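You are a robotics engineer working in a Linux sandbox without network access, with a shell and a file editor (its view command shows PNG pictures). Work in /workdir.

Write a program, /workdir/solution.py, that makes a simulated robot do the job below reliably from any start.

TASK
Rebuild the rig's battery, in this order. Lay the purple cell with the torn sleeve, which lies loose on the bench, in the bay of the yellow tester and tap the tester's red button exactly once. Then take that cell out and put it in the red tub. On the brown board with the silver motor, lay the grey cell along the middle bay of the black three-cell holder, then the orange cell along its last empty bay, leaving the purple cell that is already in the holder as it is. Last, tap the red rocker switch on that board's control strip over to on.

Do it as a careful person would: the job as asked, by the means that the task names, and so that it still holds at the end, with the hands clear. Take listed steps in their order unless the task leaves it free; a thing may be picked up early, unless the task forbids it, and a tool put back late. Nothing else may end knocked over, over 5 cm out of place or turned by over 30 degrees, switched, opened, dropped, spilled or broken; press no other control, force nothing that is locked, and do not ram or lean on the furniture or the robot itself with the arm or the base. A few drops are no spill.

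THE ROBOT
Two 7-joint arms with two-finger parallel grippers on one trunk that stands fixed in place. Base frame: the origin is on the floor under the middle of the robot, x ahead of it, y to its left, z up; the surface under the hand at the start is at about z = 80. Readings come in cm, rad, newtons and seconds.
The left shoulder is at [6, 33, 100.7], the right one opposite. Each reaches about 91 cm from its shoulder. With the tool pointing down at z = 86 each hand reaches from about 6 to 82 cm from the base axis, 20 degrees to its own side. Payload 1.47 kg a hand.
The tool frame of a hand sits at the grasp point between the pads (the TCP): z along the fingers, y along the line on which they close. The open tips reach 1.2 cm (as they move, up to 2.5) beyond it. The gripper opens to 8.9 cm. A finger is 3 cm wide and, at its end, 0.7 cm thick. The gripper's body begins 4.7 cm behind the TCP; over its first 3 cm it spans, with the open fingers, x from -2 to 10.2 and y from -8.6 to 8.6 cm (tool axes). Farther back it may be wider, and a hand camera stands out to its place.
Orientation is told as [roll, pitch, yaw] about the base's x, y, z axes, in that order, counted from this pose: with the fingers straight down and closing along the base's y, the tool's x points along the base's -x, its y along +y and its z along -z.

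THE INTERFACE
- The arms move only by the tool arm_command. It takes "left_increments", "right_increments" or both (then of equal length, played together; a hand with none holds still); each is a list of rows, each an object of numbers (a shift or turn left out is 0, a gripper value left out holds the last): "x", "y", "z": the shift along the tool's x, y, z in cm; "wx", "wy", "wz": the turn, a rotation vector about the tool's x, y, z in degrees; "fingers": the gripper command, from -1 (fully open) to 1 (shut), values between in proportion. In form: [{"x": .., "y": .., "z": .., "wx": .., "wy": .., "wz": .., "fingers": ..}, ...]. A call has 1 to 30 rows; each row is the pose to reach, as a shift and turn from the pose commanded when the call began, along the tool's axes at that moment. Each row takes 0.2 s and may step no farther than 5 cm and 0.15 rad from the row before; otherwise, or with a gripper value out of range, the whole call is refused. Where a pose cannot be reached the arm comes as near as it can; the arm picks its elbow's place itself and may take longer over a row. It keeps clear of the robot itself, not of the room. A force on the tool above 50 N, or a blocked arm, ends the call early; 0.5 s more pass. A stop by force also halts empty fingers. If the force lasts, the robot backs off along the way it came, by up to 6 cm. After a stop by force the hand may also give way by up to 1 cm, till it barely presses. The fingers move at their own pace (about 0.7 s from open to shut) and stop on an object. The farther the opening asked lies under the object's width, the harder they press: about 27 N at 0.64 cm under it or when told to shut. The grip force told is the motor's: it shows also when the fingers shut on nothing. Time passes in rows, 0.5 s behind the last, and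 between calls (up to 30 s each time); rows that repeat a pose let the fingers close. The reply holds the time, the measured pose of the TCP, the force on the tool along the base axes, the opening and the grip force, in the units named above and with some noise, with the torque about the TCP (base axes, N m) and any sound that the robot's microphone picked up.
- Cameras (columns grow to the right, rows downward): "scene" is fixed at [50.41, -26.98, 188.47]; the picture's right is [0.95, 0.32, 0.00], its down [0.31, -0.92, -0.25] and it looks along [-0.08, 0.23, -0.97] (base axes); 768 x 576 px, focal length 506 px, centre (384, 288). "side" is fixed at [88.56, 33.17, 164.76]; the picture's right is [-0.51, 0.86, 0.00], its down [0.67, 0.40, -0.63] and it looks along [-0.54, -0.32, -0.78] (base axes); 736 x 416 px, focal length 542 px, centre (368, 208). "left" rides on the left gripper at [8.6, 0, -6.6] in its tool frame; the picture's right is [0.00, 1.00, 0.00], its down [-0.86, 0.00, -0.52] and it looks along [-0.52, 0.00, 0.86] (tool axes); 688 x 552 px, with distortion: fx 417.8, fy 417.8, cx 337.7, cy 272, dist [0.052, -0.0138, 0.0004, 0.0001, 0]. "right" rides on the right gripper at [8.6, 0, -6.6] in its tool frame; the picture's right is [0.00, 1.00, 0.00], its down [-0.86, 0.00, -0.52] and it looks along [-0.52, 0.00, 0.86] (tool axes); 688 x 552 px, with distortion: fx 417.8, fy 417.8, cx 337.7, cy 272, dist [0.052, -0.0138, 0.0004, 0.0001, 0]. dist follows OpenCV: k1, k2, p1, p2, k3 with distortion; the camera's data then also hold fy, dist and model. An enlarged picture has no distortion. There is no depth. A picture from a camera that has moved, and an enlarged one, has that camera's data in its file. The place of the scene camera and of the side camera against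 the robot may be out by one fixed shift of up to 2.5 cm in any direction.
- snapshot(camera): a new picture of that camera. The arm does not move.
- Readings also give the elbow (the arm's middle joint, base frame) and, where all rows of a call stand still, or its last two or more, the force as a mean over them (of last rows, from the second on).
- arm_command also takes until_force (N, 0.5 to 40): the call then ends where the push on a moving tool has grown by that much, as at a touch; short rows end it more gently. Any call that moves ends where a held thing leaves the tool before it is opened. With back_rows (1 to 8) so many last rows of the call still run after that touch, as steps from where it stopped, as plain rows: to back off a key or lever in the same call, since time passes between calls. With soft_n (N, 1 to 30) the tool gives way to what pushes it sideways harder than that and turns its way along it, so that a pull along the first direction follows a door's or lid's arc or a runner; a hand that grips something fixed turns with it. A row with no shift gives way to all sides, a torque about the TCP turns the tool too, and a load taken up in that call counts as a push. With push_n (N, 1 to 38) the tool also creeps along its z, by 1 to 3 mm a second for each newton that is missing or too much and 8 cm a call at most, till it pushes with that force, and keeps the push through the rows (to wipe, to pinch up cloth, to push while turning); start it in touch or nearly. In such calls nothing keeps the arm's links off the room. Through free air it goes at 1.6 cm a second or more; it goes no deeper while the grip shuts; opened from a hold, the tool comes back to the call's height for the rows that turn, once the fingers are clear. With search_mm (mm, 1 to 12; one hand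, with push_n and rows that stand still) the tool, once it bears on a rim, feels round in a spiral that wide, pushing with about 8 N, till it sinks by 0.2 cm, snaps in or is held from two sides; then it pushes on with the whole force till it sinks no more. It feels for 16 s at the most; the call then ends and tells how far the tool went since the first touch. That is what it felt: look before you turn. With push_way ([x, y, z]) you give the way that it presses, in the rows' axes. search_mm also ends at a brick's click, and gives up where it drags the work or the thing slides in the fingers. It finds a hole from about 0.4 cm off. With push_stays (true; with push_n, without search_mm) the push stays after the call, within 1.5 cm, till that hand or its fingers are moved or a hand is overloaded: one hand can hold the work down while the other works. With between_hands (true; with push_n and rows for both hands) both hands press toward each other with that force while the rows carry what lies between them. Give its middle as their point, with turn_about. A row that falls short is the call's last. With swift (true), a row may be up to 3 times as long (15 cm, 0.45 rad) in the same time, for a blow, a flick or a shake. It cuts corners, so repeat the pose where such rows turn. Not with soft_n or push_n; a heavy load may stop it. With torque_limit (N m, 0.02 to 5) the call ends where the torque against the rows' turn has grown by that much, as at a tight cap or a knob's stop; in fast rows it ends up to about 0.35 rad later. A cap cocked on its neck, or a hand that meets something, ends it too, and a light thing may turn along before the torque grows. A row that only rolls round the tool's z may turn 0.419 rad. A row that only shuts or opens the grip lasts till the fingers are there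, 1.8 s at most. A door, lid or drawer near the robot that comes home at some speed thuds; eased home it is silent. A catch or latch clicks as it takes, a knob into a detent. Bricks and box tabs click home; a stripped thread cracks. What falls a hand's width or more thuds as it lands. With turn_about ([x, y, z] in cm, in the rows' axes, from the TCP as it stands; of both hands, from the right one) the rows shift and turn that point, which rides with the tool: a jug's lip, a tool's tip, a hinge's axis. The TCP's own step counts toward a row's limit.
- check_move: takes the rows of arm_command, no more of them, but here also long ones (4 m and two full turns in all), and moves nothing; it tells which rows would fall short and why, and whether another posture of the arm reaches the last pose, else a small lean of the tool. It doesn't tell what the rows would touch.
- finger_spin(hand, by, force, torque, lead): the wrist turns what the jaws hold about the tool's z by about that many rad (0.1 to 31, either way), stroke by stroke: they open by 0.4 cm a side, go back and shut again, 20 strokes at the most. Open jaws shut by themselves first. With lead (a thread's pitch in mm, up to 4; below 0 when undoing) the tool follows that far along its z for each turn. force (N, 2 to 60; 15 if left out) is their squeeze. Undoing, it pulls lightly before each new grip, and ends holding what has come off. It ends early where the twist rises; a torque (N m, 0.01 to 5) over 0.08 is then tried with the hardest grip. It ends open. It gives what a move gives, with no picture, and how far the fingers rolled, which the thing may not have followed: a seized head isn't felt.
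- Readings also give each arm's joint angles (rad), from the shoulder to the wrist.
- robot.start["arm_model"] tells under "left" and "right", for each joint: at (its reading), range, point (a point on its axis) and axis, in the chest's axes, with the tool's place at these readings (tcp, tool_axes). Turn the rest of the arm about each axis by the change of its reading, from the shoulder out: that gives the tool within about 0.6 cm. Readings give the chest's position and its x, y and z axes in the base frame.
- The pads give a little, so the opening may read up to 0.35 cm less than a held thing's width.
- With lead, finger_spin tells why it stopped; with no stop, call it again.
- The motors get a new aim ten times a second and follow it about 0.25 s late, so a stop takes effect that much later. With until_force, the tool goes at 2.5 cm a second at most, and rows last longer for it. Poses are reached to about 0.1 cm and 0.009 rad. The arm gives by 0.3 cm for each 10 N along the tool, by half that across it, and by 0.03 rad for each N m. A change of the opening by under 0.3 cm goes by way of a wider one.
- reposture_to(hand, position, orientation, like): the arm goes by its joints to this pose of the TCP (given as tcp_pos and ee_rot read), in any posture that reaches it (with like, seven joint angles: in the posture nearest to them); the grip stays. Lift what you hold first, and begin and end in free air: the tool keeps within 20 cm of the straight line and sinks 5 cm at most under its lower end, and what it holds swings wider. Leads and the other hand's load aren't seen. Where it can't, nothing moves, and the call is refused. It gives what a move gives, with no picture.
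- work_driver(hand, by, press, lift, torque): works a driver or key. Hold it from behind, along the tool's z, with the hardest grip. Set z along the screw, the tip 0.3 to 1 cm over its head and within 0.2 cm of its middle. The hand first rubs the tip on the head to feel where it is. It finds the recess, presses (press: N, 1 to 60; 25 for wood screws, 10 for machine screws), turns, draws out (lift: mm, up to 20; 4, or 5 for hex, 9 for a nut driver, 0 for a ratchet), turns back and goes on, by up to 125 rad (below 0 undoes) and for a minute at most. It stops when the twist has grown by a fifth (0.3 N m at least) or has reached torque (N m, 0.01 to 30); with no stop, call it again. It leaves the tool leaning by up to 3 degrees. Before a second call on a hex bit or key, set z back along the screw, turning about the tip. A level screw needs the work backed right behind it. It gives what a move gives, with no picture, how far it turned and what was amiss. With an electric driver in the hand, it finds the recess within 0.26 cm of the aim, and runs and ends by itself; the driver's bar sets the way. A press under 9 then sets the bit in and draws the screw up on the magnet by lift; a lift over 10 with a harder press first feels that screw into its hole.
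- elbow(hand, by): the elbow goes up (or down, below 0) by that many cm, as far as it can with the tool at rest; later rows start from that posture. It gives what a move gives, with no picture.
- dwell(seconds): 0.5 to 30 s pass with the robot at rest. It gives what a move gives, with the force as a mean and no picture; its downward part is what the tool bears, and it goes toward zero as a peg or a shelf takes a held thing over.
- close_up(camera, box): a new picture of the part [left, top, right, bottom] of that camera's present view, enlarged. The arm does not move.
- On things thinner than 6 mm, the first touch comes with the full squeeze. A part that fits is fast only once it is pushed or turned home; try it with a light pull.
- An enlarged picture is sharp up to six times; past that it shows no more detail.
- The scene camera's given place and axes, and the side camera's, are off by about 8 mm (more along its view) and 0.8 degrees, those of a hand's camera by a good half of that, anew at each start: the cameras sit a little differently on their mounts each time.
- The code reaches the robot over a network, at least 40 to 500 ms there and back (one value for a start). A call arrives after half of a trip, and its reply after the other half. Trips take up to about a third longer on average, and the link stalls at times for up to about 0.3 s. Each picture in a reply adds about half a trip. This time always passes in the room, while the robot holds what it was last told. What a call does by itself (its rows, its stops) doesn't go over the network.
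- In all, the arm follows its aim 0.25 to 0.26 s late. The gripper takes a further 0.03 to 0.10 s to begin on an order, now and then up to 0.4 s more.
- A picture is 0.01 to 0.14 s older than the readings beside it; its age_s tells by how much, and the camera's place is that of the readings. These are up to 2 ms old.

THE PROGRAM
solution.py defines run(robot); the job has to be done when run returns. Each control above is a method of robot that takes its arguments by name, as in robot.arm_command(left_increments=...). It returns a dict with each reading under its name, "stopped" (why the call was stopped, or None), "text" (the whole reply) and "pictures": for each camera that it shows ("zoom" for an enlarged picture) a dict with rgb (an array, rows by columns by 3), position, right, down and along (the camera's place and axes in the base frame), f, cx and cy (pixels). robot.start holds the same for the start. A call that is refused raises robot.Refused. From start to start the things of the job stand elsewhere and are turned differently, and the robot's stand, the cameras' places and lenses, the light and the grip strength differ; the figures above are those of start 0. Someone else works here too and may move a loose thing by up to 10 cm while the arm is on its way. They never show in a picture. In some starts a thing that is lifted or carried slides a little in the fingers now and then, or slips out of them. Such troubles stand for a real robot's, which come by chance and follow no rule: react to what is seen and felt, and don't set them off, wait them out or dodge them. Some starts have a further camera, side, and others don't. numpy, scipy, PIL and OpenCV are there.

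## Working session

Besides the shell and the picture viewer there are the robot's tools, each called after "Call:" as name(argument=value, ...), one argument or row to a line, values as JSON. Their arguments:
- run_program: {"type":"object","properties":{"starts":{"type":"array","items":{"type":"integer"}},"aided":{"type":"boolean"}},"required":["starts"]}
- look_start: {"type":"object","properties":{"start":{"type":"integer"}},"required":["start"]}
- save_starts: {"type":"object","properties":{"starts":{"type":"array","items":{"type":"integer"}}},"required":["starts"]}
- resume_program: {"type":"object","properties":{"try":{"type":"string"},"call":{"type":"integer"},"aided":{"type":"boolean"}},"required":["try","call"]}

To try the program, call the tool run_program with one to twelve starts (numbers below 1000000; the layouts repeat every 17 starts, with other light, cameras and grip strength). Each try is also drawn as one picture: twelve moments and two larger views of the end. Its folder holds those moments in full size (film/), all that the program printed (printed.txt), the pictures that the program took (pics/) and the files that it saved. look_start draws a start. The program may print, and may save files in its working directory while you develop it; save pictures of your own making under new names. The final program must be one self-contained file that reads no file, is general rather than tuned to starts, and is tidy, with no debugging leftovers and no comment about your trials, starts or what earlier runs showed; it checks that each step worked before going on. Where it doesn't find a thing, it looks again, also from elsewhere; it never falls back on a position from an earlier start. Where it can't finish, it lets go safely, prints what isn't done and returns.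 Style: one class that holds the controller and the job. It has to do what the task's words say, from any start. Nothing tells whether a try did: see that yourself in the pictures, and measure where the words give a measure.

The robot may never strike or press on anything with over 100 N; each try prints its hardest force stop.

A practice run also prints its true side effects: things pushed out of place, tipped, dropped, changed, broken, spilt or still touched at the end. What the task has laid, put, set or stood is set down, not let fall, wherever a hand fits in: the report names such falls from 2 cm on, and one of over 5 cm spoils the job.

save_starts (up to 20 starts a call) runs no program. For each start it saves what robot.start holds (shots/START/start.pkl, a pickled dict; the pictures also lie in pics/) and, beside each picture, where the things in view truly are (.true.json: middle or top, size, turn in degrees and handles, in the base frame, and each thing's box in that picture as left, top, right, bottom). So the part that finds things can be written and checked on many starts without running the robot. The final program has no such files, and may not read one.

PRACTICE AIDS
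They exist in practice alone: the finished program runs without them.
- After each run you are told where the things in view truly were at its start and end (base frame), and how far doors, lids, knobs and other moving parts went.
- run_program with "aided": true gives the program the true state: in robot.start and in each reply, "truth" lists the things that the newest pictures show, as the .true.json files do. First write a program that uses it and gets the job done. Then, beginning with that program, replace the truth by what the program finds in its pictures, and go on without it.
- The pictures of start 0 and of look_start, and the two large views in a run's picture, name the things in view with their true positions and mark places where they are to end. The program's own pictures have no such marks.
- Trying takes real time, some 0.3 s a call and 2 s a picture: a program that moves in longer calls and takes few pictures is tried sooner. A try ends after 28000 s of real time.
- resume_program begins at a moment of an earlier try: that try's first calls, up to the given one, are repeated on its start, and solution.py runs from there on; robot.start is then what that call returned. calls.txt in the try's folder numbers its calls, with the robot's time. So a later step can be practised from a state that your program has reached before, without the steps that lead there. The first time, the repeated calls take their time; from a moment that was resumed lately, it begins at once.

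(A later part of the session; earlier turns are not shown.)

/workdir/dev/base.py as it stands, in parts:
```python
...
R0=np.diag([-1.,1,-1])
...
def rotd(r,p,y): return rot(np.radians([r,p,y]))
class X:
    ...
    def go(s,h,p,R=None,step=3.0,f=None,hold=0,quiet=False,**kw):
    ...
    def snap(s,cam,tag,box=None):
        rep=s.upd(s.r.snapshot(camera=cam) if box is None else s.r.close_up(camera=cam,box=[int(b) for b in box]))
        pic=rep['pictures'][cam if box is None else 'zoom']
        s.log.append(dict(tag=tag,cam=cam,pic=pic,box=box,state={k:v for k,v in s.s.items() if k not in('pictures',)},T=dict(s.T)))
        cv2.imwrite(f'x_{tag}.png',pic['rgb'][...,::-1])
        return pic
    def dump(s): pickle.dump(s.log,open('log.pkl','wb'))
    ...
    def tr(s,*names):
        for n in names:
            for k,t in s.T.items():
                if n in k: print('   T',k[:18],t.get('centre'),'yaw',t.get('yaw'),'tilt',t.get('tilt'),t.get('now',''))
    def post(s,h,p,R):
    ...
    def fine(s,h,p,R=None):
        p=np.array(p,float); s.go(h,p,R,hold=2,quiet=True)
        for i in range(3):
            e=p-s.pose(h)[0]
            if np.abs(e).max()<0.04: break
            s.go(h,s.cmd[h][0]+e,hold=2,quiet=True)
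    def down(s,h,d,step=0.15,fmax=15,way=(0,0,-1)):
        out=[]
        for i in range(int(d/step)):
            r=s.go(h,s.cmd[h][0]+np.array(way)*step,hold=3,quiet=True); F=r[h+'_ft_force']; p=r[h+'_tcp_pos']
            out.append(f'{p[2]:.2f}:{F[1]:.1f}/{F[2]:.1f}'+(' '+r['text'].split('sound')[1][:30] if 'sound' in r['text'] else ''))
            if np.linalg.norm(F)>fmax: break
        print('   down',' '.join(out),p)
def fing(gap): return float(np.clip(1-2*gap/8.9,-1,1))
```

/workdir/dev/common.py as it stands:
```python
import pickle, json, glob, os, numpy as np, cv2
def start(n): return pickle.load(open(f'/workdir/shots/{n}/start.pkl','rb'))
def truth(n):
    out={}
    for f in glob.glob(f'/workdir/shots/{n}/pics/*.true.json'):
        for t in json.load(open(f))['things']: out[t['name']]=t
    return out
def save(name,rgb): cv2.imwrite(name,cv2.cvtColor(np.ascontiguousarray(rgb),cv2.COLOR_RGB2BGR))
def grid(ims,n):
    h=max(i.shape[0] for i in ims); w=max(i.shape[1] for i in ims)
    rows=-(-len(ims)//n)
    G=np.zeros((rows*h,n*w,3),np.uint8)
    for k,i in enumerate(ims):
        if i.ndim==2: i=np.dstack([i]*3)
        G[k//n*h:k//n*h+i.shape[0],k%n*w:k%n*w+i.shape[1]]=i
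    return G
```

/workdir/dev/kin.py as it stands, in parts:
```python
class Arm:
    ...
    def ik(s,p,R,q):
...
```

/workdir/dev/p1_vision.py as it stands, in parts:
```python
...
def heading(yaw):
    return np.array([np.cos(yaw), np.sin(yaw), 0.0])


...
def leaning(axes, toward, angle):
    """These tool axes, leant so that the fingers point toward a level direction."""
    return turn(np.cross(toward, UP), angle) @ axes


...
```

```bash
cd /workdir; cat > dev/e8.py <<'EOF'
UP=np.array([0,0,1.])
def turn(a,ang): return Rot.from_rotvec(np.array(a,float)*ang).as_matrix()
def head(y): return np.array([np.cos(y),np.sin(y),0])
def upright(y): return turn(UP,y+np.pi)@R0
def run(robot):
    x=X(robot); h='left'
    x.post('right',[30,-45,105],rotd(0,0,0))
    ac=head(np.radians(2))
    for name,seat,yaw in (('grey',[69.54,-2.75,81.4],-88),('orange',[67.55,-2.34,81.4],92)):
        c=x.T[name+' lithium cell']; P=np.array(c['centre']); cy=np.radians(c['yaw'])
        G=P-0.8*head(cy)
        x.post(h,G+[0,0,13],upright(cy)); x.go(h,G+[0,0,8],f=fing(4),hold=3,quiet=True)
        x.fine(h,[G[0],G[1],83.12]); x.go(h,x.cmd[h][0],f=1,hold=4)
        inhand=np.array([0.8,0,2.2])
        x.go(h,G+[0,0,13],hold=2,quiet=True); x.snap(h,name+'held')
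        seat=np.array(seat); u=head(np.radians(yaw))
        R=turn(np.cross(ac,UP),np.radians(20))@upright(np.radians(yaw))
        def pose(off,H,tilt):
            Q=turn(np.cross(UP,u),np.radians(tilt))@R
            plus=seat+u*(3.25-off)+UP*H
            return plus-Q@(inhand+[3.25,0,0]),Q
        p,Q=pose(0.4,10,7); x.post(h,p,Q); x.snap(h,name+'high')
        p,Q=pose(0.4,2.5,7); x.fine(h,p,Q); x.snap(h,name+'over'); x.tr(name)
        for off,H,t in ((.4,1.5,7),(.4,1.1,7),(.4,.85,7),(.2,.85,7),(0.1,.85,7),(0,.85,7),(-0.1,.85,7),(0,.85,5),(0,.85,4),(0,.85,3),(0,.85,2),(0,.85,1),(0,.85,0),(0,.7,0),(0,.55,0),(0,.4,0),(0,.25,0),(0,.1,0)):
            p,Q=pose(off,H,t); r=x.go(h,p,Q,hold=3,quiet=True); print(off,H,t,np.round(x.pose(h)[0]-p,2),r[h+'_ft_force'],r[h+'_ft_torque'])
            if r[h+'_ft_force'][2]>12: break
        x.snap(h,name+'in'); x.tr(name,'purple l','battery board')
        x.go(h,x.pose(h)[0]+[0,0,0.08],hold=1,quiet=True); x.go(h,x.cmd[h][0],f=fing(2.4),hold=4); x.go(h,x.cmd[h][0]+[0,0,3],R,hold=2,quiet=True); x.snap(h,name+'rel'); x.tr(name)
        x.go(h,x.cmd[h][0],f=1,hold=4,quiet=True)
        for du in (-1.5,1.5):
            top=seat+u*du+UP*0.92
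            x.fine(h,top-R[:,2]*2.4+UP*1.5,R); x.down(h,2.6,0.15,18); x.go(h,top-R[:,2]*2.4+UP*2.5,hold=2,quiet=True); x.snap(h,name+f'pr{du}'); x.tr(name,'purple l')
        x.go(h,x.cmd[h][0]+[0,0,10],quiet=True)
    S=np.array([58.8,20,82.6]); R=upright(np.radians(90))
    x.post(h,S+[0,0,12],R); x.snap(h,'sw0'); x.fine(h,S+[1.0,0,3.4]); x.snap(h,'sw1'); x.down(h,1.8,0.08,12); x.go(h,S+[0,0,8]); x.snap(h,'sw2'); x.tr('load'); x.snap('scene','end')
    x.dump()
EOF
cat dev/base.py dev/kin.py dev/e8.py > solution.py
```

```text
(no output)
```

Call:
run_program(
  starts=[0],
  aided=true,
)

```text
start 0: the program ran to its end; ended at 259 s after 195 calls; force stops 0; side effects: none; picture: runs/010_start0/film.png
truly, at the start (base frame, cm): lithium cell with the torn sleeve middle [40.2, 13.4, 80.9], turned -123.0 degrees; tester bay top [48.0, -16.8, 81.3], turned -90.0 degrees; test button middle [44.1, -19.9, 82.3], slid to -0.0 (shut 0.0, open 0.2); spent cell tub middle [35.8, -45.1, 82.0], turned -19.0 degrees; grey lithium cell middle [48.6, 22.0, 80.9], turned 59.0 degrees; centre holder bay top [69.6, -2.8, 80.4], turned -88.0 degrees; orange lithium cell middle [35.0, 30.4, 80.9], turned 76.0 degrees; front holder bay top [67.6, -2.4, 80.4], turned -88.0 degrees; load switch middle [58.8, 20.0, 82.4], turned to -12.0 degrees (shut -12.0, open 12.0); cell tester middle [45.4, -17.0, 81.5], turned -90.0 degrees; tester bay spring middle [48.0, -20.2, 82.2], slid to -0.16 (shut -0.2, open 0.1); charge switch middle [58.8, 15.5, 82.4], turned to -12.0 degrees (shut -12.0, open 12.0); speed dial middle [58.8, 10.5, 82.9], turned to 0.0 degrees (shut 0.0, open 240.0); fibreboard offcut middle [58.0, 35.0, 80.1], turned -20.0 degrees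; fan test button middle [58.8, 4.8, 82.5], slid to -0.0 (shut 0.0, open 0.2); battery board middle [64.0, 8.5, 82.2], turned -90.0 degrees
truly, at the end (base frame, cm): lithium cell with the torn sleeve middle [40.2, 13.4, 80.9], turned -123.0 degrees; tester bay top [48.0, -16.8, 81.3], turned -90.0 degrees; test button middle [44.1, -19.9, 82.3], slid to -0.0 (shut 0.0, open 0.2); spent cell tub middle [35.8, -45.1, 82.0], turned -19.0 degrees; grey lithium cell middle [70.0, -2.8, 81.4], turned -87.0 degrees; centre holder bay top [69.9, -2.8, 80.4], turned -87.0 degrees; orange lithium cell middle [68.1, -2.4, 81.9], turned 98.0 degrees; front holder bay top [67.9, -2.4, 80.4], turned -87.0 degrees; load switch middle [59.0, 19.9, 82.4], turned to 12.0 degrees (shut -12.0, open 12.0); charge switch middle [59.0, 15.4, 82.4], turned to -12.0 degrees (shut -12.0, open 12.0); speed dial middle [59.0, 10.4, 82.9], turned to 0.0 degrees (shut 0.0, open 240.0); battery board middle [64.3, 8.5, 82.2], turned -89.0 degrees; fan test button middle [59.1, 4.7, 82.5], slid to -0.0 (shut 0.0, open 0.2); link cable middle [71.3, 27.4, 80.5]; fibreboard offcut middle [58.0, 35.0, 80.1], turned -20.0 degrees; red motor wire middle [66.0, 4.3, 83.8]
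truly, parts that move: test button slides from 0 (shut) to 2 (open) mm: -0 at the start, -0 to -0 on the way, -0 at the end; load switch turns from -12 (shut) to 12 (open) degrees: -12 at the start, -12 to 12 on the way, 12 at the end; tester bay spring slides from -2 (shut) to 1 (open) mm: -1.6 at the start, -1.6 to -1.6 on the way, -1.6 at the end; charge switch turns from -12 (shut) to 12 (open) degrees: -12 at the start, -12 to -12 on the way, -12 at the end; speed dial turns from 0 (shut) to 240 (open) degrees: 0 at the start, 0 to 0 on the way, 0 at the end; fan test button slides from 0 (shut) to 2 (open) mm: -0 at the start, -0 to -0 on the way, -0 at the end; centre holder bay spring slides from -2 (shut) to 1 (open) mm: -1.6 at the start, -1.6 to -0 on the way, -0.1 at the end; front holder bay spring slides from -2 (shut) to 1 (open) mm: -1.6 at the start, -1.6 to 0.6 on the way, -1.6 at the end
, 0.02]
0 0.85 5 [-0.07  0.03  0.08] [-0.1, 0.4, -0.5] [-0.02, -0.01, 0.03]
0 0.85 4 [-0.01 -0.04  0.02] [0.6, -0.3, -0.1] [0.0, -0.02, 0.05]
0 0.85 3 [-0.    0.02  0.06] [-0.2, 2.3, 2.0] [-0.01, -0.03, 0.04]
0 0.85 2 [-0.   -0.01  0.15] [-1.0, 1.7, 3.1] [-0.01, 0.04, -0.05]
0 0.85 1 [ 0.04 -0.05  0.27] [-1.8, 1.9, 3.9] [-0.06, 0.01, -0.02]
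0 0.85 0 [ 0.04 -0.03  0.36] [-1.4, 2.5, 4.5] [-0.06, 0.01, -0.02]
0 0.7 0 [ 0.06 -0.01  0.47] [-1.3, 2.5, 4.5] [-0.07, -0.03, 0.01]
0 0.55 0 [ 0.08 -0.04  0.59] [-1.4, 4.0, 7.2] [-0.05, -0.01, -0.01]
0 0.4 0 [ 0.13 -0.05  0.72] [-3.0, 3.5, 9.3] [-0.05, 0.05, 0.0]
0 0.25 0 [ 0.16 -0.05  0.86] [-4.2, 3.4, 10.0] [-0.07, 0.1, -0.03]
0 0.1 0 [ 0.16 -0.05  1.01] [-2.4, 2.9, 11.0] [-0.07, 0.09, 0.02]
   T orange lithium cel [67.7, -2.4, 82.5] yaw 92.0 tilt 20 
   T purple lithium cel [71.7, -2.1, 81.4] yaw 92.0 tilt 0 
   T battery board [64.0, 8.5, 82.2] yaw -90.0 tilt 0 
go l [66.99 -3.22 84.66] -> [67.07, -3.15, 84.68] [0.352, 0.002, -1.534] F [-0.3, -0.4, 0.6] gap 2.4 0.2  
   T orange lithium cel [67.9, -2.3, 81.9] yaw 98.0 tilt 16 
   down 85.84:0.1/0.2 85.74:0.3/0.7 85.55:0.6/-0.1 85.52:-0.6/2.1 85.51:-0.4/3.1 85.47:-0.5/3.8 85.46:0.0/4.4 85.45:2.0/8.0 85.45:2.5/9.1 85.45:2.4/10.8 85.44:2.1/12.6 85.44:2.9/13.8 85.43:3.3/15.4 85.42:3.7/17.3 [66.91, -4.04, 85.42]
   T orange lithium cel [68.0, -2.3, 82.0] yaw 98.0 tilt 22 
   T purple lithium cel [71.7, -2.1, 81.4] yaw 93.0 tilt 0 
   down 85.93:0.1/-1.1 85.73:0.3/-0.6 85.53:-0.7/-0.3 85.43:-0.1/0.0 85.33:0.6/-0.2 85.13:0.2/0.8 85.07:-0.3/0.3 85.05:0.2/2.5 85.04:1.8/4.0 85.04:2.5/5.4 85.03:1.9/6.3 85.03:2.3/8.1 85.02:3.6/9.4 85.01:3.1/11.0 85.01:3.0/13.5 84.98:4.6/16.1 84.97:5.1/17.9 [66.95, -1.0, 84.97]
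   T orange lithium cel [68.1, -2.4, 81.9] yaw 98.0 tilt 24 
   T purple lithium cel [71.9, -2.2, 81.4] yaw 93.0 tilt 0 
post l [58.8 20.  94.6] -> [58.85, 20.03, 94.64] [0.003, 0.004, -1.571] [0.24 0.26 0.   1.77 0.   1.11 1.81] [0.246, 0.262, -0.003, 1.772, -0.003, 1.107, 1.813] 1.5 None
   down 85.91:-0.6/-0.4 85.79:0.9/0.5 85.71:-0.1/-0.4 85.62:-0.4/-0.4 85.51:-0.1/-0.2 85.48:0.1/0.1 85.37:0.7/0.5 85.34:-0.1/1.4 85.24:0.1/0.8 85.14:-0.1/-0.1 85.12:0.7/-0.4 85.01:-0.3/0.2 85.01:0.4/2.0 85.00:0.4/5.0 85.00:0.2/3.7 85.00:1.6/6.1 85.00:0.5/7.3 85.00:0.7/9.8 84.99:1.8/10.6 85.00:1.3/11.7 [59.82, 20.0, 85.0]
go l [58.8 20.  90.6] -> [58.72, 19.98, 90.61] [0.002, 0.004, -1.573] F [-0.8, -0.9, -0.5] gap 0.01 21.3  
   T load switch [59.0, 19.9, 82.4] yaw None tilt None 12.0
```

```bash
cd /workdir; head -52 runs/010_start0/printed.txt | cut -c1-420; python3 -c "
import cv2,numpy as np
R='runs/010_start0/'
a=[cv2.resize(cv2.imread(R+f'x_{n}.png'),(516,414)) for n in ('greyover','greyin','greyrel','orangein','orangerel','orangepr1.5','sw0','sw2','end')]
cv2.imwrite('dev/v2.png',np.vstack([np.hstack(a[:3]),np.hstack(a[3:6]),np.hstack(a[6:])]))
"
```

```text
post r [ 30. -45. 105.] -> [30.01, -44.97, 105.01] [0.0, -0.002, 0.004] [-0.48 -0.73  0.01  2.42  0.01  1.45  2.67] [-0.518, -0.735, 0.037, 2.421, 0.026, 1.454, 2.646] 6.5 None
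post l [48.19 21.31 93.9 ] -> [48.2, 21.34, 93.9] [0.0, 0.0, -2.114] [ 0.27 -0.07 -0.    2.21  0.    1.01  1.3 ] [0.363, -0.075, -0.093, 2.208, -0.009, 1.007, 1.306] 4.9 None
go l [48.23 21.26 83.13] -> [48.22, 21.31, 83.15] [0.0, 0.002, -2.114] F [0.1, 0.2, 0.0] gap 1.84 27.0  
post l [68.76 -1.86 93.95] -> [68.75, -1.85, 93.91] [-0.351, -0.124, 1.607] [ 0.59  0.76  0.    1.11 -0.34  1.07 -0.83] [0.588, 0.759, 0.005, 1.112, -0.347, 1.077, -0.827] 3.3 None
   T grey lithium cell [69.6, -2.4, 84.2] yaw -88.0 tilt 20 
0.4 1.5 7 [ 0.05 -0.07  0.04] [-0.2, 0.1, 0.2] [-0.01, -0.01, 0.01]
0.4 1.1 7 [ 0.07 -0.02  0.02] [-0.1, 0.1, -0.5] [-0.01, 0.03, -0.02]
0.4 0.85 7 [ 0.05 -0.03  0.02] [0.0, -0.1, -0.9] [0.01, 0.0, -0.04]
0.2 0.85 7 [ 0.01 -0.06  0.07] [0.4, -0.4, -1.2] [0.0, -0.01, 0.0]
0.1 0.85 7 [0.01 0.04 0.04] [0.0, 0.2, -0.3] [-0.01, 0.03, -0.01]
0 0.85 7 [-0.01 -0.    0.03] [-0.2, -0.4, 0.1] [0.02, -0.01, 0.0]
-0.1 0.85 7 [ 0.01 -0.01  0.12] [0.0, 0.1, -0.8] [0.0, 0.0, 0.0]
0 0.85 5 [-0.02 -0.02  0.07] [-0.1, -0.2, -0.9] [-0.01, -0.01, 0.02]
0 0.85 4 [0.05 0.01 0.05] [0.2, 0.6, -0.9] [-0.02, 0.03, -0.03]
0 0.85 3 [ 0.06 -0.01  0.13] [-0.1, -1.3, 1.3] [0.06, -0.02, -0.04]
0 0.85 2 [ 0.01 -0.05  0.19] [1.2, -0.7, 3.0] [0.04, 0.01, -0.02]
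0 0.85 1 [ 0.05 -0.12  0.24] [-0.2, -1.4, 2.8] [0.04, -0.01, -0.04]
0 0.85 0 [ 0.09 -0.09  0.29] [0.3, -0.7, 2.7] [-0.01, 0.04, -0.03]
0 0.7 0 [-0.    0.06  0.01] [-0.4, -1.7, -0.3] [-0.03, 0.0, -0.01]
0 0.55 0 [0.02 0.06 0.11] [-0.4, -0.7, 0.7] [-0.02, -0.04, 0.01]
0 0.4 0 [0.02 0.07 0.22] [-0.2, 0.7, 2.7] [-0.03, 0.01, 0.02]
0 0.25 0 [0.03 0.07 0.37] [-1.9, 1.2, 3.7] [-0.02, 0.08, -0.02]
0 0.1 0 [0.03 0.07 0.51] [-3.5, 1.7, 7.8] [0.03, 0.08, 0.03]
   T grey lithium cell [69.6, -2.7, 82.0] yaw -88.0 tilt 19 
   T purple lithium cel [71.6, -2.1, 81.4] yaw 92.0 tilt 0 
   T battery board [64.0, 8.5, 82.2] yaw -90.0 tilt 0 
go l [68.79 -1.91 84.16] -> [68.79, -1.91, 84.21] [-0.351, 0.003, 1.602] F [-0.1, 0.5, -0.3] gap 2.4 0.1  
   T grey lithium cell [69.6, -2.7, 82.0] yaw -88.0 tilt 19 
   down 86.02:-0.2/0.4 85.87:0.1/0.2 85.76:0.0/0.0 85.55:0.8/-0.1 85.44:-0.4/-0.2 85.25:-0.4/0.8 85.13:0.8/2.4 84.95:0.1/1.4 84.94:0.6/1.2 84.65:-0.4/0.5 84.62:-0.3/1.4 84.61:1.3/4.1 84.61:1.7/4.8 84.60:2.1/7.9 84.60:1.5/9.6 84.60:1.9/11.7 84.60:2.1/11.7 [68.78, -1.34, 84.6]
   T grey lithium cell [69.7, -2.6, 81.4] yaw -87.0 tilt 24 
   T purple lithium cel [71.6, -2.1, 81.4] yaw 92.0 tilt 0 
   down 86.00:-0.5/-1.0 85.81:0.0/0.2 85.61:-0.4/-0.5 85.53:-0.1/0.6 85.34:-0.5/0.3 85.22:-0.5/-0.6 85.02:-1.1/-0.1 84.93:0.8/-0.1 84.84:0.4/-1.1 84.65:0.0/-0.3 84.58:-0.7/0.9 84.57:0.9/3.3 84.57:1.7/5.3 84.57:1.6/4.9 84.57:3.8/7.7 84.56:3.2/9.9 84.56:2.9/11.3 [68.88, -4.22, 84.56]
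   T grey lithium cell [69.7, -2.7, 81.4] yaw -88.0 tilt 23 
   T purple lithium cel [71.6, -2.1, 81.4] yaw 92.0 tilt 0 
post l [34.81 29.62 93.9 ] -> [34.77, 29.59, 93.91] [0.0, 0.0, -1.815] [ 0.12 -0.61 -0.    2.67  0.    1.09  1.44] [0.08, -0.613, 0.033, 2.667, 0.021, 1.086, 1.424] 3.4 None
go l [34.9  29.55 83.21] -> [34.82, 29.62, 83.11] [0.0, 0.002, -1.817] F [-0.7, 0.0, -0.7] gap 1.82 27.1  
post l [66.83 -3.28 93.95] -> [66.83, -3.22, 94.07] [0.349, -0.119, -1.536] [ 0.56  0.6  -0.    1.41 -0.14  0.78  2.27] [0.569, 0.597, -0.01, 1.41, -0.134, 0.785, 2.267] 3.1 None
   T orange lithium cel [67.6, -2.7, 84.3] yaw 92.0 tilt 20 
0.4 1.5 7 [-0.    0.    0.03] [0.7, -0.6, -0.1] [0.0, -0.02, 0.0]
0.4 1.1 7 [ 0.03 -0.01  0.  ] [-0.9, 0.5, 0.1] [-0.01, 0.0, 0.0]
0.4 0.85 7 [ 0.04 -0.01  0.02] [0.0, 0.6, -0.5] [-0.01, -0.01, -0.01]
0.2 0.85 7 [-0.   -0.02  0.03] [0.5, 0.0, -0.4] [0.0, 0.0, 0.01]
0.1 0.85 7 [ 0.07 -0.01  0.01] [-0.8, 0.0, 0.1] [0.03, -0.01, 0.02]
0 0.85 7 [ 0.05 -0.01  0.07] [0.1, 0.3, -0.6] [0.02, 0.04, 0.02]
-0.1 0.85 7 [-0.01 -0.01  0.07] [0.6, 0.7, -1.2] [0.02, -0.01, 0.02]
0 0.85 5 [-0.07  0.03  0.08] [-0.1, 0.4, -0.5] [-0.02, -0.01, 0.03]
0 0.85 4 [-0.01 -0.04  0.02] [0.6, -0.3, -0.1] [0.0, -0.02, 0.05]
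0 0.85 3 [-0.    0.02  0.06] [-0.2, 2.3, 2.0] [-0.01, -0.03, 0.04]
0 0.85 2 [-0.   -0.01  0.15] [-1.0, 1.7, 3.1] [-0.01, 0.04, -0.05]
0 0.85 1 [ 0.04 -0.05  0.27] [-1.8, 1.9, 3.9] [-0.06, 0.01, -0.02]
0 0.85 0 [ 0.04 -0.03  0.36] [-1.4, 2.5, 4.5] [-0.06, 0.01, -0.02]
0 0.7 0 [ 0.06 -0.01  0.47] [-1.3, 2.5, 4.5] [-0.07, -0.03, 0.01]
```

View /workdir/dev/v2.png

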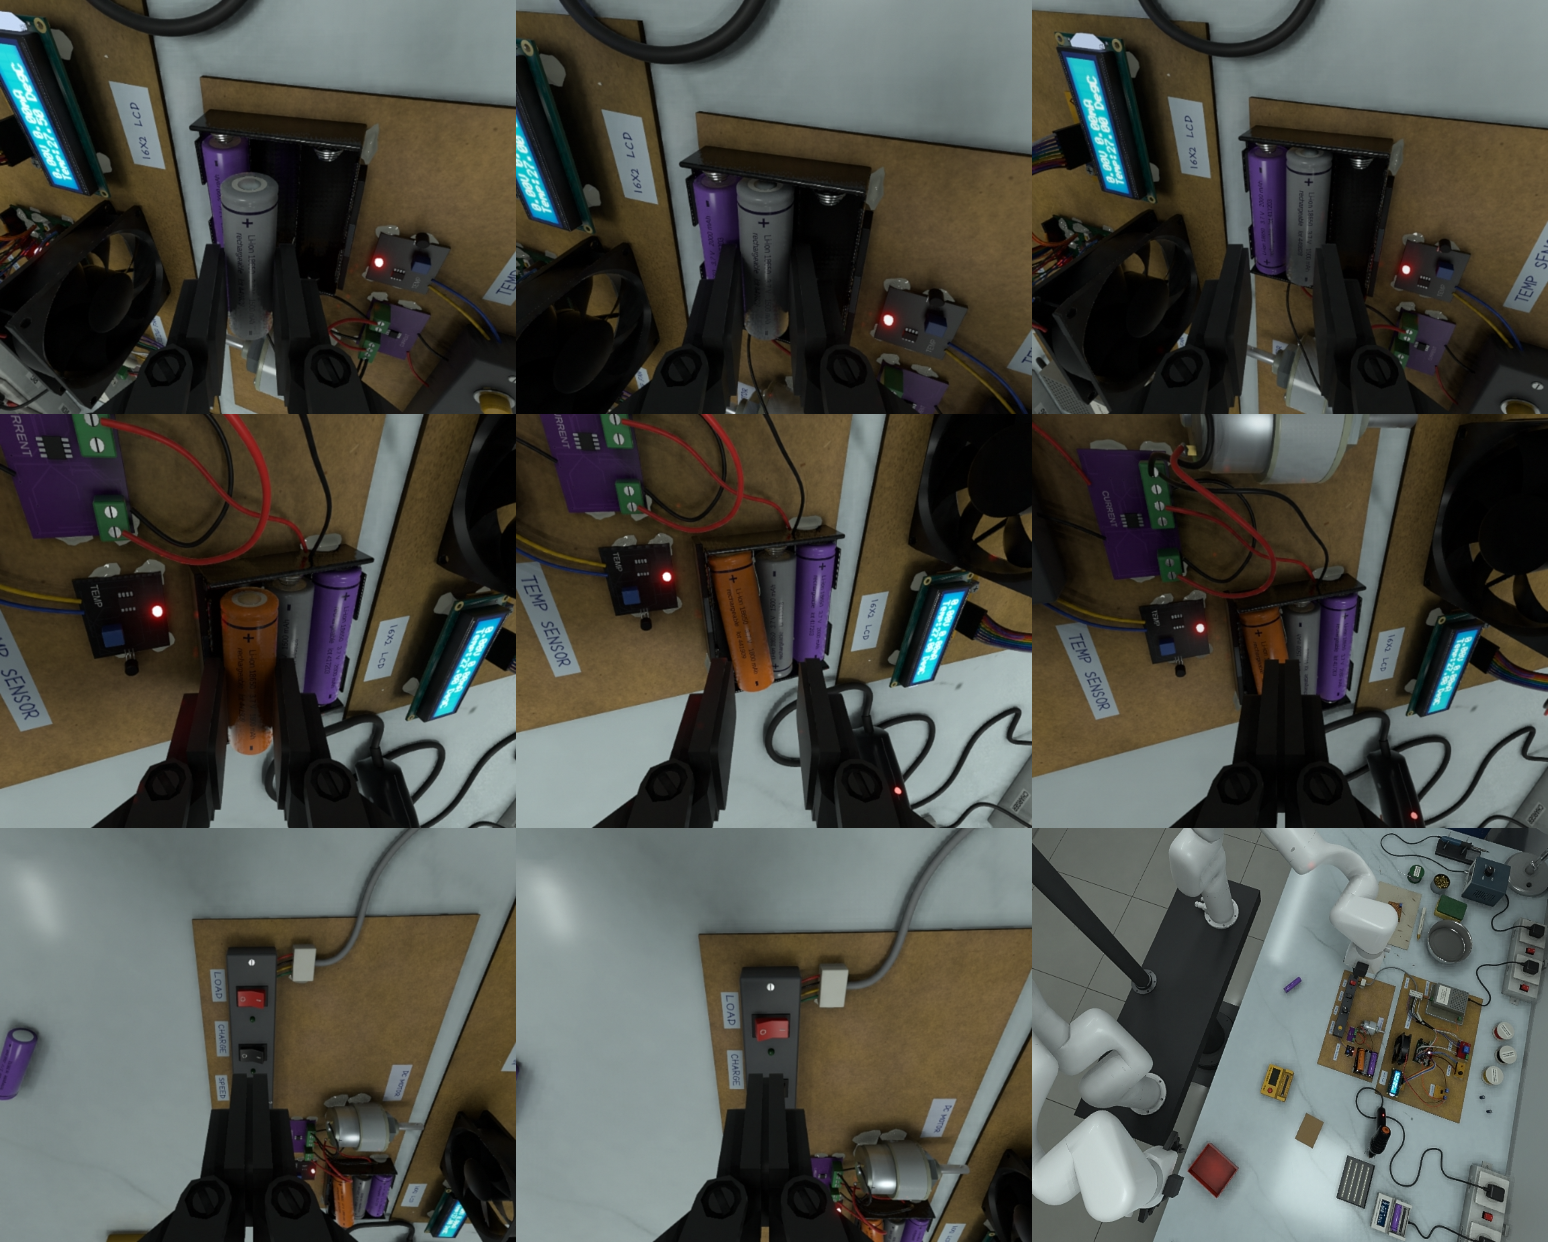

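```bash
cd /workdir/dev; cat > t6.py <<'EOF'
from common import *
exec(open('base.py').read()); exec(open('kin.py').read()); exec(open('p1_vision.py').read())
for n in range(17):
    s=start(n); T=truth(n); B=np.array(T['tester bay']['top'])
    out=[]
    for name,off,yaw in (('c',[21.55,14.05,0],-88),('f',[19.55,14.45,0],92)):
        seat=B+off; seat[2]=81.4
        for h in ('left','right'):
            A=Arm(s,h); res=[]
            for up in (0,8):
              for lean in range(0,40,3):
                R=leaning(upright(np.radians(yaw)),heading(np.radians(2)),np.radians(lean))
                p=seat+[0,0,0.9+up]-R[:,2]*2.3
                az=np.arctan2(p[1]-A.pt[0][1],p[0]-A.pt[0][0])*(1 if h=='right' else -1)
                q,e=min([A.ik(p,R,[az,0.3,0,1.6,0,1.2,j7]) for j7 in (-1,2)],key=lambda b:b[1])
                if e<0.05: break
              res.append(lean)
            out.append(f'{name}{h[0]} {res} j4={q[3]:.2f}')
    print(n,B[:2],np.round(A.pt[0],1),s['chest position'],out)
print(A.lim)
EOF
python3 t6.py
```

```text
0 [ 48.  -16.8] [  6.  -33.  100.7] [0.01, 0.02, 100.7] ['cl [3, 6] j4=0.40', 'cr [0, 0] j4=0.40', 'fl [0, 3] j4=0.68', 'fr [0, 0] j4=0.83']
1 [ 53.  -11.8] [  6.  -33.  100.7] [-0.01, -0.0, 100.7] ['cl [9, 12] j4=0.66', 'cr [12, 18] j4=0.78', 'fl [3, 9] j4=0.78', 'fr [9, 12] j4=0.54']
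2 [ 53.  -11.8] [  6.  -33.  100.7] [-0.01, -0.01, 100.69] ['cl [9, 12] j4=0.66', 'cr [12, 18] j4=0.78', 'fl [3, 9] j4=0.78', 'fr [9, 12] j4=0.54']
3 [ 43.  -11.8] [  6.  -33.  100.7] [0.01, -0.0, 100.71] ['cl [0, 0] j4=1.11', 'cr [0, 0] j4=0.89', 'fl [0, 0] j4=1.27', 'fr [0, 0] j4=1.05']
4 [ 53.  -16.8] [  6.  -33.  100.7] [0.01, 0.02, 100.71] ['cl [15, 18] j4=0.68', 'cr [9, 12] j4=0.74', 'fl [9, 12] j4=0.53', 'fr [3, 9] j4=0.79']
5 [43.  -6.8] [  6.  -33.  100.7] [0.02, -0.01, 100.7] ['cl [0, 0] j4=1.28', 'cr [0, 3] j4=0.66', 'fl [0, 0] j4=1.41', 'fr [0, 0] j4=0.69']
6 [ 48.  -11.8] [  6.  -33.  100.7] [0.01, -0.01, 100.71] ['cl [0, 3] j4=0.76', 'cr [3, 6] j4=0.61', 'fl [0, 0] j4=0.86', 'fr [0, 3] j4=0.65']
7 [ 48.  -11.8] [  6.  -33.  100.7] [-0.01, -0.0, 100.68] ['cl [0, 3] j4=0.75', 'cr [3, 6] j4=0.60', 'fl [0, 0] j4=0.85', 'fr [0, 3] j4=0.65']
8 [ 43.  -11.8] [  6.  -33.  100.7] [0.0, 0.01, 100.7] ['cl [0, 0] j4=1.11', 'cr [0, 0] j4=0.89', 'fl [0, 0] j4=1.26', 'fr [0, 0] j4=1.05']
9 [ 48.  -16.8] [  6.  -33.  100.7] [-0.01, -0.0, 100.7] ['cl [3, 6] j4=0.40', 'cr [0, 3] j4=0.80', 'fl [0, 3] j4=0.68', 'fr [0, 0] j4=0.83']
10 [ 43.  -11.8] [  6.  -33.  100.7] [0.01, 0.0, 100.71] ['cl [0, 0] j4=1.11', 'cr [0, 0] j4=0.89', 'fl [0, 0] j4=1.27', 'fr [0, 0] j4=1.05']
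11 [ 43.  -11.8] [  6.  -33.  100.7] [-0.01, -0.01, 100.7] ['cl [0, 0] j4=1.11', 'cr [0, 0] j4=0.89', 'fl [0, 0] j4=1.26', 'fr [0, 0] j4=1.05']
12 [48.  -6.8] [  6.  -33.  100.7] [-0.01, 0.01, 100.71] ['cl [0, 0] j4=0.86', 'cr [9, 12] j4=0.57', 'fl [0, 0] j4=1.07', 'fr [6, 9] j4=0.62']
13 [ 48.  -11.8] [  6.  -33.  100.7] [-0.01, 0.0, 100.69] ['cl [0, 3] j4=0.76', 'cr [3, 6] j4=0.60', 'fl [0, 0] j4=0.85', 'fr [0, 3] j4=0.65']
14 [ 48.  -11.8] [  6.  -33.  100.7] [0.0, -0.0, 100.7] ['cl [0, 3] j4=0.76', 'cr [3, 6] j4=0.60', 'fl [0, 0] j4=0.85', 'fr [0, 3] j4=0.65']
15 [ 48.  -11.8] [  6.  -33.  100.7] [-0.0, 0.01, 100.69] ['cl [0, 3] j4=0.76', 'cr [3, 6] j4=0.60', 'fl [0, 0] j4=0.85', 'fr [0, 3] j4=0.65']
16 [ 48.  -11.8] [  6.  -33.  100.7] [0.01, -0.0, 100.7] ['cl [0, 3] j4=0.76', 'cr [3, 6] j4=0.60', 'fl [0, 0] j4=0.86', 'fr [0, 3] j4=0.65']
[[-3.05433  3.05433]
 [-2.02458  2.05949]
 [-3.05433  3.05433]
 [-0.05236  3.15905]
 [-3.05433  3.05433]
 [-1.65806  3.10669]
 [-3.05433  3.05433]]
```

```bash
cd /workdir; grep -n -E "repost|snap" runs/010_start0/calls.txt | cut -d: -f2 | tr '\n' ';'; cat > dev/e9.py <<'EOF'
UP=np.array([0,0,1.])
def turn(a,ang): return Rot.from_rotvec(np.array(a,float)*ang).as_matrix()
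def head(y): return np.array([np.cos(y),np.sin(y),0])
def upright(y): return turn(UP,y+np.pi)@R0
def run(robot):
    import pickle; robot.start['arm_model']=pickle.load(open('/workdir/shots/0/start.pkl','rb'))['arm_model']
    x=X(robot); h='left'
    ac=head(np.radians(2))
    for name,seat,yaw in (('orange',[67.67,-2.30,81.4],92),):
        P=np.array([35,30.4,80.9]); cy=np.radians(76)
        G=P+0.5*head(cy)
        x.post(h,G+[0,0,13],upright(cy)); x.go(h,G+[0,0,8],f=fing(4),hold=3,quiet=True)
        x.fine(h,[G[0],G[1],83.2]); x.go(h,x.cmd[h][0],f=1,hold=4)
        inhand=np.array([-0.5,0,2.28])
        x.go(h,G+[0,0,13],hold=2,quiet=True); x.snap(h,name+'held')
        seat=np.array(seat); u=head(np.radians(yaw))
        R=turn(np.cross(ac,UP),np.radians(10))@upright(np.radians(yaw))
        def pose(off,H,tilt):
            Q=turn(np.cross(UP,u),np.radians(tilt))@R
            plus=seat+u*(3.25-off)+UP*H
            return plus-Q@(inhand+[3.25,0,0]),Q
        p,Q=pose(0.4,8,7); x.post(h,p,Q); x.snap(h,name+'high')
        p,Q=pose(0.4,2.5,7); x.fine(h,p,Q); x.snap(h,name+'over'); x.tr(name)
        for off,H,t in ((.4,1.5,7),(.4,1.1,7),(.2,1.1,7),(0,1.1,7),(-0.1,1.1,7),(-.2,1.1,7),(-.3,1.1,7),(-.4,1.1,7),(-.1,1.1,4),(-.1,1.1,2),(-.1,1.1,0),(-.1,1.1,-2),(-.1,1.1,-4),(-.1,.9,-4),(-.1,.7,-4),(-.1,.55,-4),(-.1,.4,-4),(-.1,.25,-4),(-.1,.1,-4)):
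            p,Q=pose(off,H,t); r=x.go(h,p,Q,hold=3,quiet=True); print(off,H,t,np.round(x.pose(h)[0]-p,2),r[h+'_ft_force'],r[h+'_ft_torque'])
            if r[h+'_ft_force'][2]>10: break
        x.snap(h,name+'in'); x.tr(name,'purple l','battery board')
        x.go(h,x.pose(h)[0]+[0,0,0.08],hold=1,quiet=True); x.go(h,x.cmd[h][0],f=fing(2.4),hold=4); x.go(h,x.cmd[h][0]+[0,0,3],R,hold=2,quiet=True); x.snap(h,name+'rel'); x.tr(name)
        x.go(h,x.cmd[h][0],f=fing(0.9),hold=4,quiet=True)
        for du in (0,):
            top=seat+u*du
            x.fine(h,top-R[:,2]*3.3+UP*1.5,R); x.down(h,2.6,0.15,18); x.go(h,top-R[:,2]*3.3+UP*2.5,hold=2,quiet=True); x.snap(h,name+f'pr{du}'); x.tr(name,'purple l')
        x.go(h,x.cmd[h][0]+[0,0,10],quiet=True); x.snap(h,'h3')
    S=np.array([58.9,20,82.6]); R=upright(np.radians(90))
    x.post(h,S+[0,0,8],R); x.go(h,x.cmd[h][0],f=1,hold=4,quiet=True);  x.snap(h,'sw0'); x.fine(h,S+[0.8,0,3.4]); x.snap(h,'sw1'); x.go(h,S+[0.8,0,1.5],step=0.2,until_force=5); print(x.go(h,S+[0,0,8])['text'][-200:]); x.snap(h,'sw2'); x.tr('load'); x.snap('scene','end')
    x.dump()
EOF
cat dev/base.py dev/kin.py dev/e9.py > solution.py
```

```text
1 6.5 s reposture_to;2 11.4 s reposture_to;10 21.7 s snapshot;11 24.9 s reposture_to;12 25.0 s snapshot;15 27.9 s snapshot;34 52.7 s snapshot;38 56.7 s snapshot;62 88.2 s snapshot;85 117.9 s snapshot;87 122.7 s reposture_to;93 130.6 s snapshot;94 133.6 s reposture_to;95 133.7 s snapshot;100 139.6 s snapshot;119 164.4 s snapshot;123 168.5 s snapshot;144 196.0 s snapshot;165 223.4 s snapshot;167 226.3 s reposture_to;168 226.4 s snapshot;172 230.4 s snapshot;194 259.2 s snapshot;195 259.4 s snapshot;
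```

Call:
resume_program(
  try="010_start0",
  call=86,
  aided=true,
)

```text
start 0: the program ran to its end; ended at 209 s after 69 calls; force stops 0; side effects: none; picture: runs/011_start0/film.png
truly, at the start (base frame, cm): lithium cell with the torn sleeve middle [40.2, 13.4, 80.9], turned -123.0 degrees; tester bay top [48.0, -16.8, 81.3], turned -90.0 degrees; test button middle [44.1, -19.9, 82.3], slid to -0.0 (shut 0.0, open 0.2); spent cell tub middle [35.8, -45.1, 82.0], turned -19.0 degrees; grey lithium cell middle [48.6, 22.0, 80.9], turned 59.0 degrees; centre holder bay top [69.6, -2.8, 80.4], turned -88.0 degrees; orange lithium cell middle [35.0, 30.4, 80.9], turned 76.0 degrees; front holder bay top [67.6, -2.4, 80.4], turned -88.0 degrees; load switch middle [58.8, 20.0, 82.4], turned to -12.0 degrees (shut -12.0, open 12.0); cell tester middle [45.4, -17.0, 81.5], turned -90.0 degrees; tester bay spring middle [48.0, -20.2, 82.2], slid to -0.16 (shut -0.2, open 0.1); charge switch middle [58.8, 15.5, 82.4], turned to -12.0 degrees (shut -12.0, open 12.0); speed dial middle [58.8, 10.5, 82.9], turned to 0.0 degrees (shut 0.0, open 240.0); fibreboard offcut middle [58.0, 35.0, 80.1], turned -20.0 degrees; fan test button middle [58.8, 4.8, 82.5], slid to -0.0 (shut 0.0, open 0.2); battery board middle [64.0, 8.5, 82.2], turned -90.0 degrees
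truly, at the end (base frame, cm): lithium cell with the torn sleeve middle [40.2, 13.4, 80.9], turned -123.0 degrees; tester bay top [48.0, -16.8, 81.3], turned -90.0 degrees; test button middle [44.1, -19.9, 82.3], slid to -0.0 (shut 0.0, open 0.2); spent cell tub middle [35.8, -45.1, 82.0], turned -19.0 degrees; grey lithium cell middle [69.7, -2.7, 81.4], turned -87.0 degrees; centre holder bay top [69.7, -2.7, 80.4], turned -88.0 degrees; orange lithium cell middle [67.7, -2.2, 82.0], turned 92.0 degrees; front holder bay top [67.7, -2.3, 80.4], turned -88.0 degrees; load switch middle [58.9, 20.1, 82.4], turned to 12.0 degrees (shut -12.0, open 12.0); charge switch middle [58.8, 15.6, 82.4], turned to -12.0 degrees (shut -12.0, open 12.0); speed dial middle [58.9, 10.6, 82.9], turned to 0.0 degrees (shut 0.0, open 240.0); battery board middle [64.1, 8.6, 82.2], turned -90.0 degrees; fan test button middle [58.9, 4.9, 82.5], slid to -0.0 (shut 0.0, open 0.2); link cable middle [71.3, 27.4, 80.5]; fibreboard offcut middle [58.0, 35.0, 80.1], turned -20.0 degrees; red motor wire middle [65.8, 4.4, 83.8]
truly, parts that move: test button slides from 0 (shut) to 2 (open) mm: -0 at the start, -0 to -0 on the way, -0 at the end; load switch turns from -12 (shut) to 12 (open) degrees: -12 at the start, -12 to 12 on the way, 12 at the end; tester bay spring slides from -2 (shut) to 1 (open) mm: -1.6 at the start, -1.6 to -1.6 on the way, -1.6 at the end; charge switch turns from -12 (shut) to 12 (open) degrees: -12 at the start, -12 to -12 on the way, -12 at the end; speed dial turns from 0 (shut) to 240 (open) degrees: 0 at the start, 0 to 0 on the way, 0 at the end; fan test button slides from 0 (shut) to 2 (open) mm: -0 at the start, -0 to -0 on the way, -0 at the end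; centre holder bay spring slides from -2 (shut) to 1 (open) mm: -1.6 at the start, -1.6 to -0 on the way, -0.1 at the end; front holder bay spring slides from -2 (shut) to 1 (open) mm: -1.6 at the start, -1.6 to -0.6 on the way, -1 at the end
 7 [ 0.02 -0.03 -0.05] [-0.1, -1.1, -0.8] [-0.03, -0.02, 0.04]
0 1.1 7 [ 0.05 -0.02  0.02] [-0.3, 0.0, -0.1] [0.01, 0.02, 0.02]
-0.1 1.1 7 [ 0.04 -0.03 -0.  ] [0.5, 0.4, -0.4] [0.02, -0.02, 0.02]
-0.2 1.1 7 [-0.02 -0.03  0.05] [0.6, -0.6, -0.5] [-0.01, -0.02, 0.02]
-0.3 1.1 7 [-0.04 -0.04  0.03] [0.1, -0.8, 0.4] [0.04, 0.01, 0.03]
-0.4 1.1 7 [-0.08 -0.1   0.01] [-1.0, -1.9, -0.1] [-0.06, -0.01, 0.03]
-0.1 1.1 4 [-0.03  0.05 -0.04] [0.2, 0.4, -0.2] [0.0, 0.01, 0.01]
-0.1 1.1 2 [-0.08 -0.02 -0.05] [0.4, -0.2, -0.5] [0.02, -0.04, 0.0]
-0.1 1.1 0 [-0.   -0.01  0.06] [0.6, 1.6, 1.6] [-0.05, -0.02, 0.01]
-0.1 1.1 -2 [ 0.05 -0.02  0.22] [-1.3, 1.9, 3.9] [-0.07, -0.01, 0.03]
-0.1 1.1 -4 [0.06 0.02 0.37] [-0.8, 1.8, 4.8] [-0.12, -0.01, -0.02]
-0.1 0.9 -4 [-0.02  0.08  0.16] [0.0, 2.0, 3.4] [0.09, 0.02, 0.0]
-0.1 0.7 -4 [0.   0.06 0.35] [-2.4, 3.5, 6.3] [0.16, 0.09, 0.01]
-0.1 0.55 -4 [0.05 0.01 0.51] [-3.8, 4.1, 8.7] [0.15, 0.13, 0.03]
-0.1 0.4 -4 [0.05 0.   0.66] [-3.5, 2.4, 9.6] [0.22, 0.21, 0.05]
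-0.1 0.25 -4 [0.06 0.   0.81] [-3.5, 3.0, 10.4] [0.23, 0.12, -0.02]
   T orange lithium cel [67.7, -2.2, 82.3] yaw 92.0 tilt 10 
   T purple lithium cel [71.7, -2.1, 81.4] yaw 92.0 tilt 0 
go l [67.32 -1.86 84.59] -> [67.39, -1.79, 84.54] [0.175, 0.072, -1.539] F [0.0, 0.5, 0.0] gap 2.4 0.1  
   T orange lithium cel [67.8, -2.2, 82.2] yaw 92.0 tilt 10 
   down 85.99:0.7/-0.8 85.82:0.4/-0.6 85.70:0.2/-0.2 85.57:1.4/0.6 85.49:-0.1/3.0 85.44:-1.0/2.8 85.41:0.1/3.9 85.40:-0.6/6.0 85.39:-0.4/7.1 85.35:-1.0/8.1 85.33:-0.5/10.0 85.28:-0.1/11.8 85.26:0.0/13.9 85.25:0.6/14.3 85.24:0.7/15.0 85.24:1.8/18.1 [67.37, -2.52, 85.24]
   T orange lithium cel [67.7, -2.2, 82.0] yaw 92.0 tilt 13 
   T purple lithium cel [71.6, -2.1, 81.4] yaw 92.0 tilt 0 
post l [58.9 20.  90.6] -> [58.9, 19.97, 90.55] [0.002, -0.005, -1.569] [ 0.24  0.3  -0.    1.83  0.    1.01  1.81] [0.255, 0.304, -0.016, 1.834, 0.01, 1.0, 1.806] 2.0 None
go l [59.7 20.  84.1] -> [59.71, 19.98, 85.02] [0.002, 0.001, -1.571] F [0.4, 0.0, 0.6] gap 0.01 21.4 stopped in row 8 (left hand): the force on the tool changed by as much as was asked; the c ['heard: click']
go l [58.9 20.  90.6] -> [58.8, 20.07, 90.48] [0.004, 0.0, -1.571] F [-0.8, -0.1, -0.7] gap 0.01 21.0  
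right_elbow: [-7.49, -25.06, 125.99]
left joints allow a turn about the tool's z of: [5.061, -1.396]
chest position: [0.01, 0.02, 100.7]
chest axes: [[1.0, 0.0, 0.0], [0.0, 1.0, 0.0], [0.0, 0.0, 1.0]]
   T load switch [58.9, 20.1, 82.4] yaw None tilt None 12.0
```

```bash
cd /workdir; R=$(ls -d runs/* | tail -1); head -16 $R/printed.txt | cut -c1-300; python3 -c "
import cv2,numpy as np
R='$R/'
a=[cv2.resize(cv2.imread(R+f'x_{n}.png'),(516,414)) for n in ('orangehigh','orangein','orangerel','h3','sw0','sw2')]
cv2.imwrite('dev/v2.png',np.vstack([np.hstack(a[:3]),np.hstack(a[3:6])]))
"
```

```text
post l [35.12 30.89 93.9 ] -> [35.07, 30.92, 93.9] [0.005, 0.0, -1.817] [ 0.07 -0.6   0.    2.66  0.    1.08  1.4 ] [0.052, -0.609, 0.017, 2.667, 0.012, 1.079, 1.386] 3.3 None
go l [35.17 30.92 83.19] -> [35.1, 30.93, 83.12] [-0.002, -0.002, -1.817] F [-0.4, 0.1, 0.8] gap 1.85 26.3  
post l [67.26 -1.92 91.96] -> [67.21, -1.86, 91.99] [0.173, -0.124, -1.54] [ 0.52  0.71 -0.    1.22  0.01  0.99  2.13] [0.517, 0.71, -0.003, 1.225, 0.021, 0.995, 2.117] 3.3 None
   T orange lithium cel [67.6, -2.7, 84.4] yaw 92.0 tilt 12 
0.4 1.5 7 [ 0.06  0.01 -0.02] [-0.2, 0.1, -0.3] [0.01, -0.06, -0.01]
0.4 1.1 7 [ 0.09 -0.03 -0.05] [0.7, -0.4, -0.7] [0.0, 0.01, -0.01]
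0.2 1.1 7 [ 0.02 -0.03 -0.05] [-0.1, -1.1, -0.8] [-0.03, -0.02, 0.04]
0 1.1 7 [ 0.05 -0.02  0.02] [-0.3, 0.0, -0.1] [0.01, 0.02, 0.02]
-0.1 1.1 7 [ 0.04 -0.03 -0.  ] [0.5, 0.4, -0.4] [0.02, -0.02, 0.02]
-0.2 1.1 7 [-0.02 -0.03  0.05] [0.6, -0.6, -0.5] [-0.01, -0.02, 0.02]
-0.3 1.1 7 [-0.04 -0.04  0.03] [0.1, -0.8, 0.4] [0.04, 0.01, 0.03]
-0.4 1.1 7 [-0.08 -0.1   0.01] [-1.0, -1.9, -0.1] [-0.06, -0.01, 0.03]
-0.1 1.1 4 [-0.03  0.05 -0.04] [0.2, 0.4, -0.2] [0.0, 0.01, 0.01]
-0.1 1.1 2 [-0.08 -0.02 -0.05] [0.4, -0.2, -0.5] [0.02, -0.04, 0.0]
-0.1 1.1 0 [-0.   -0.01  0.06] [0.6, 1.6, 1.6] [-0.05, -0.02, 0.01]
-0.1 1.1 -2 [ 0.05 -0.02  0.22] [-1.3, 1.9, 3.9] [-0.07, -0.01, 0.03]
```

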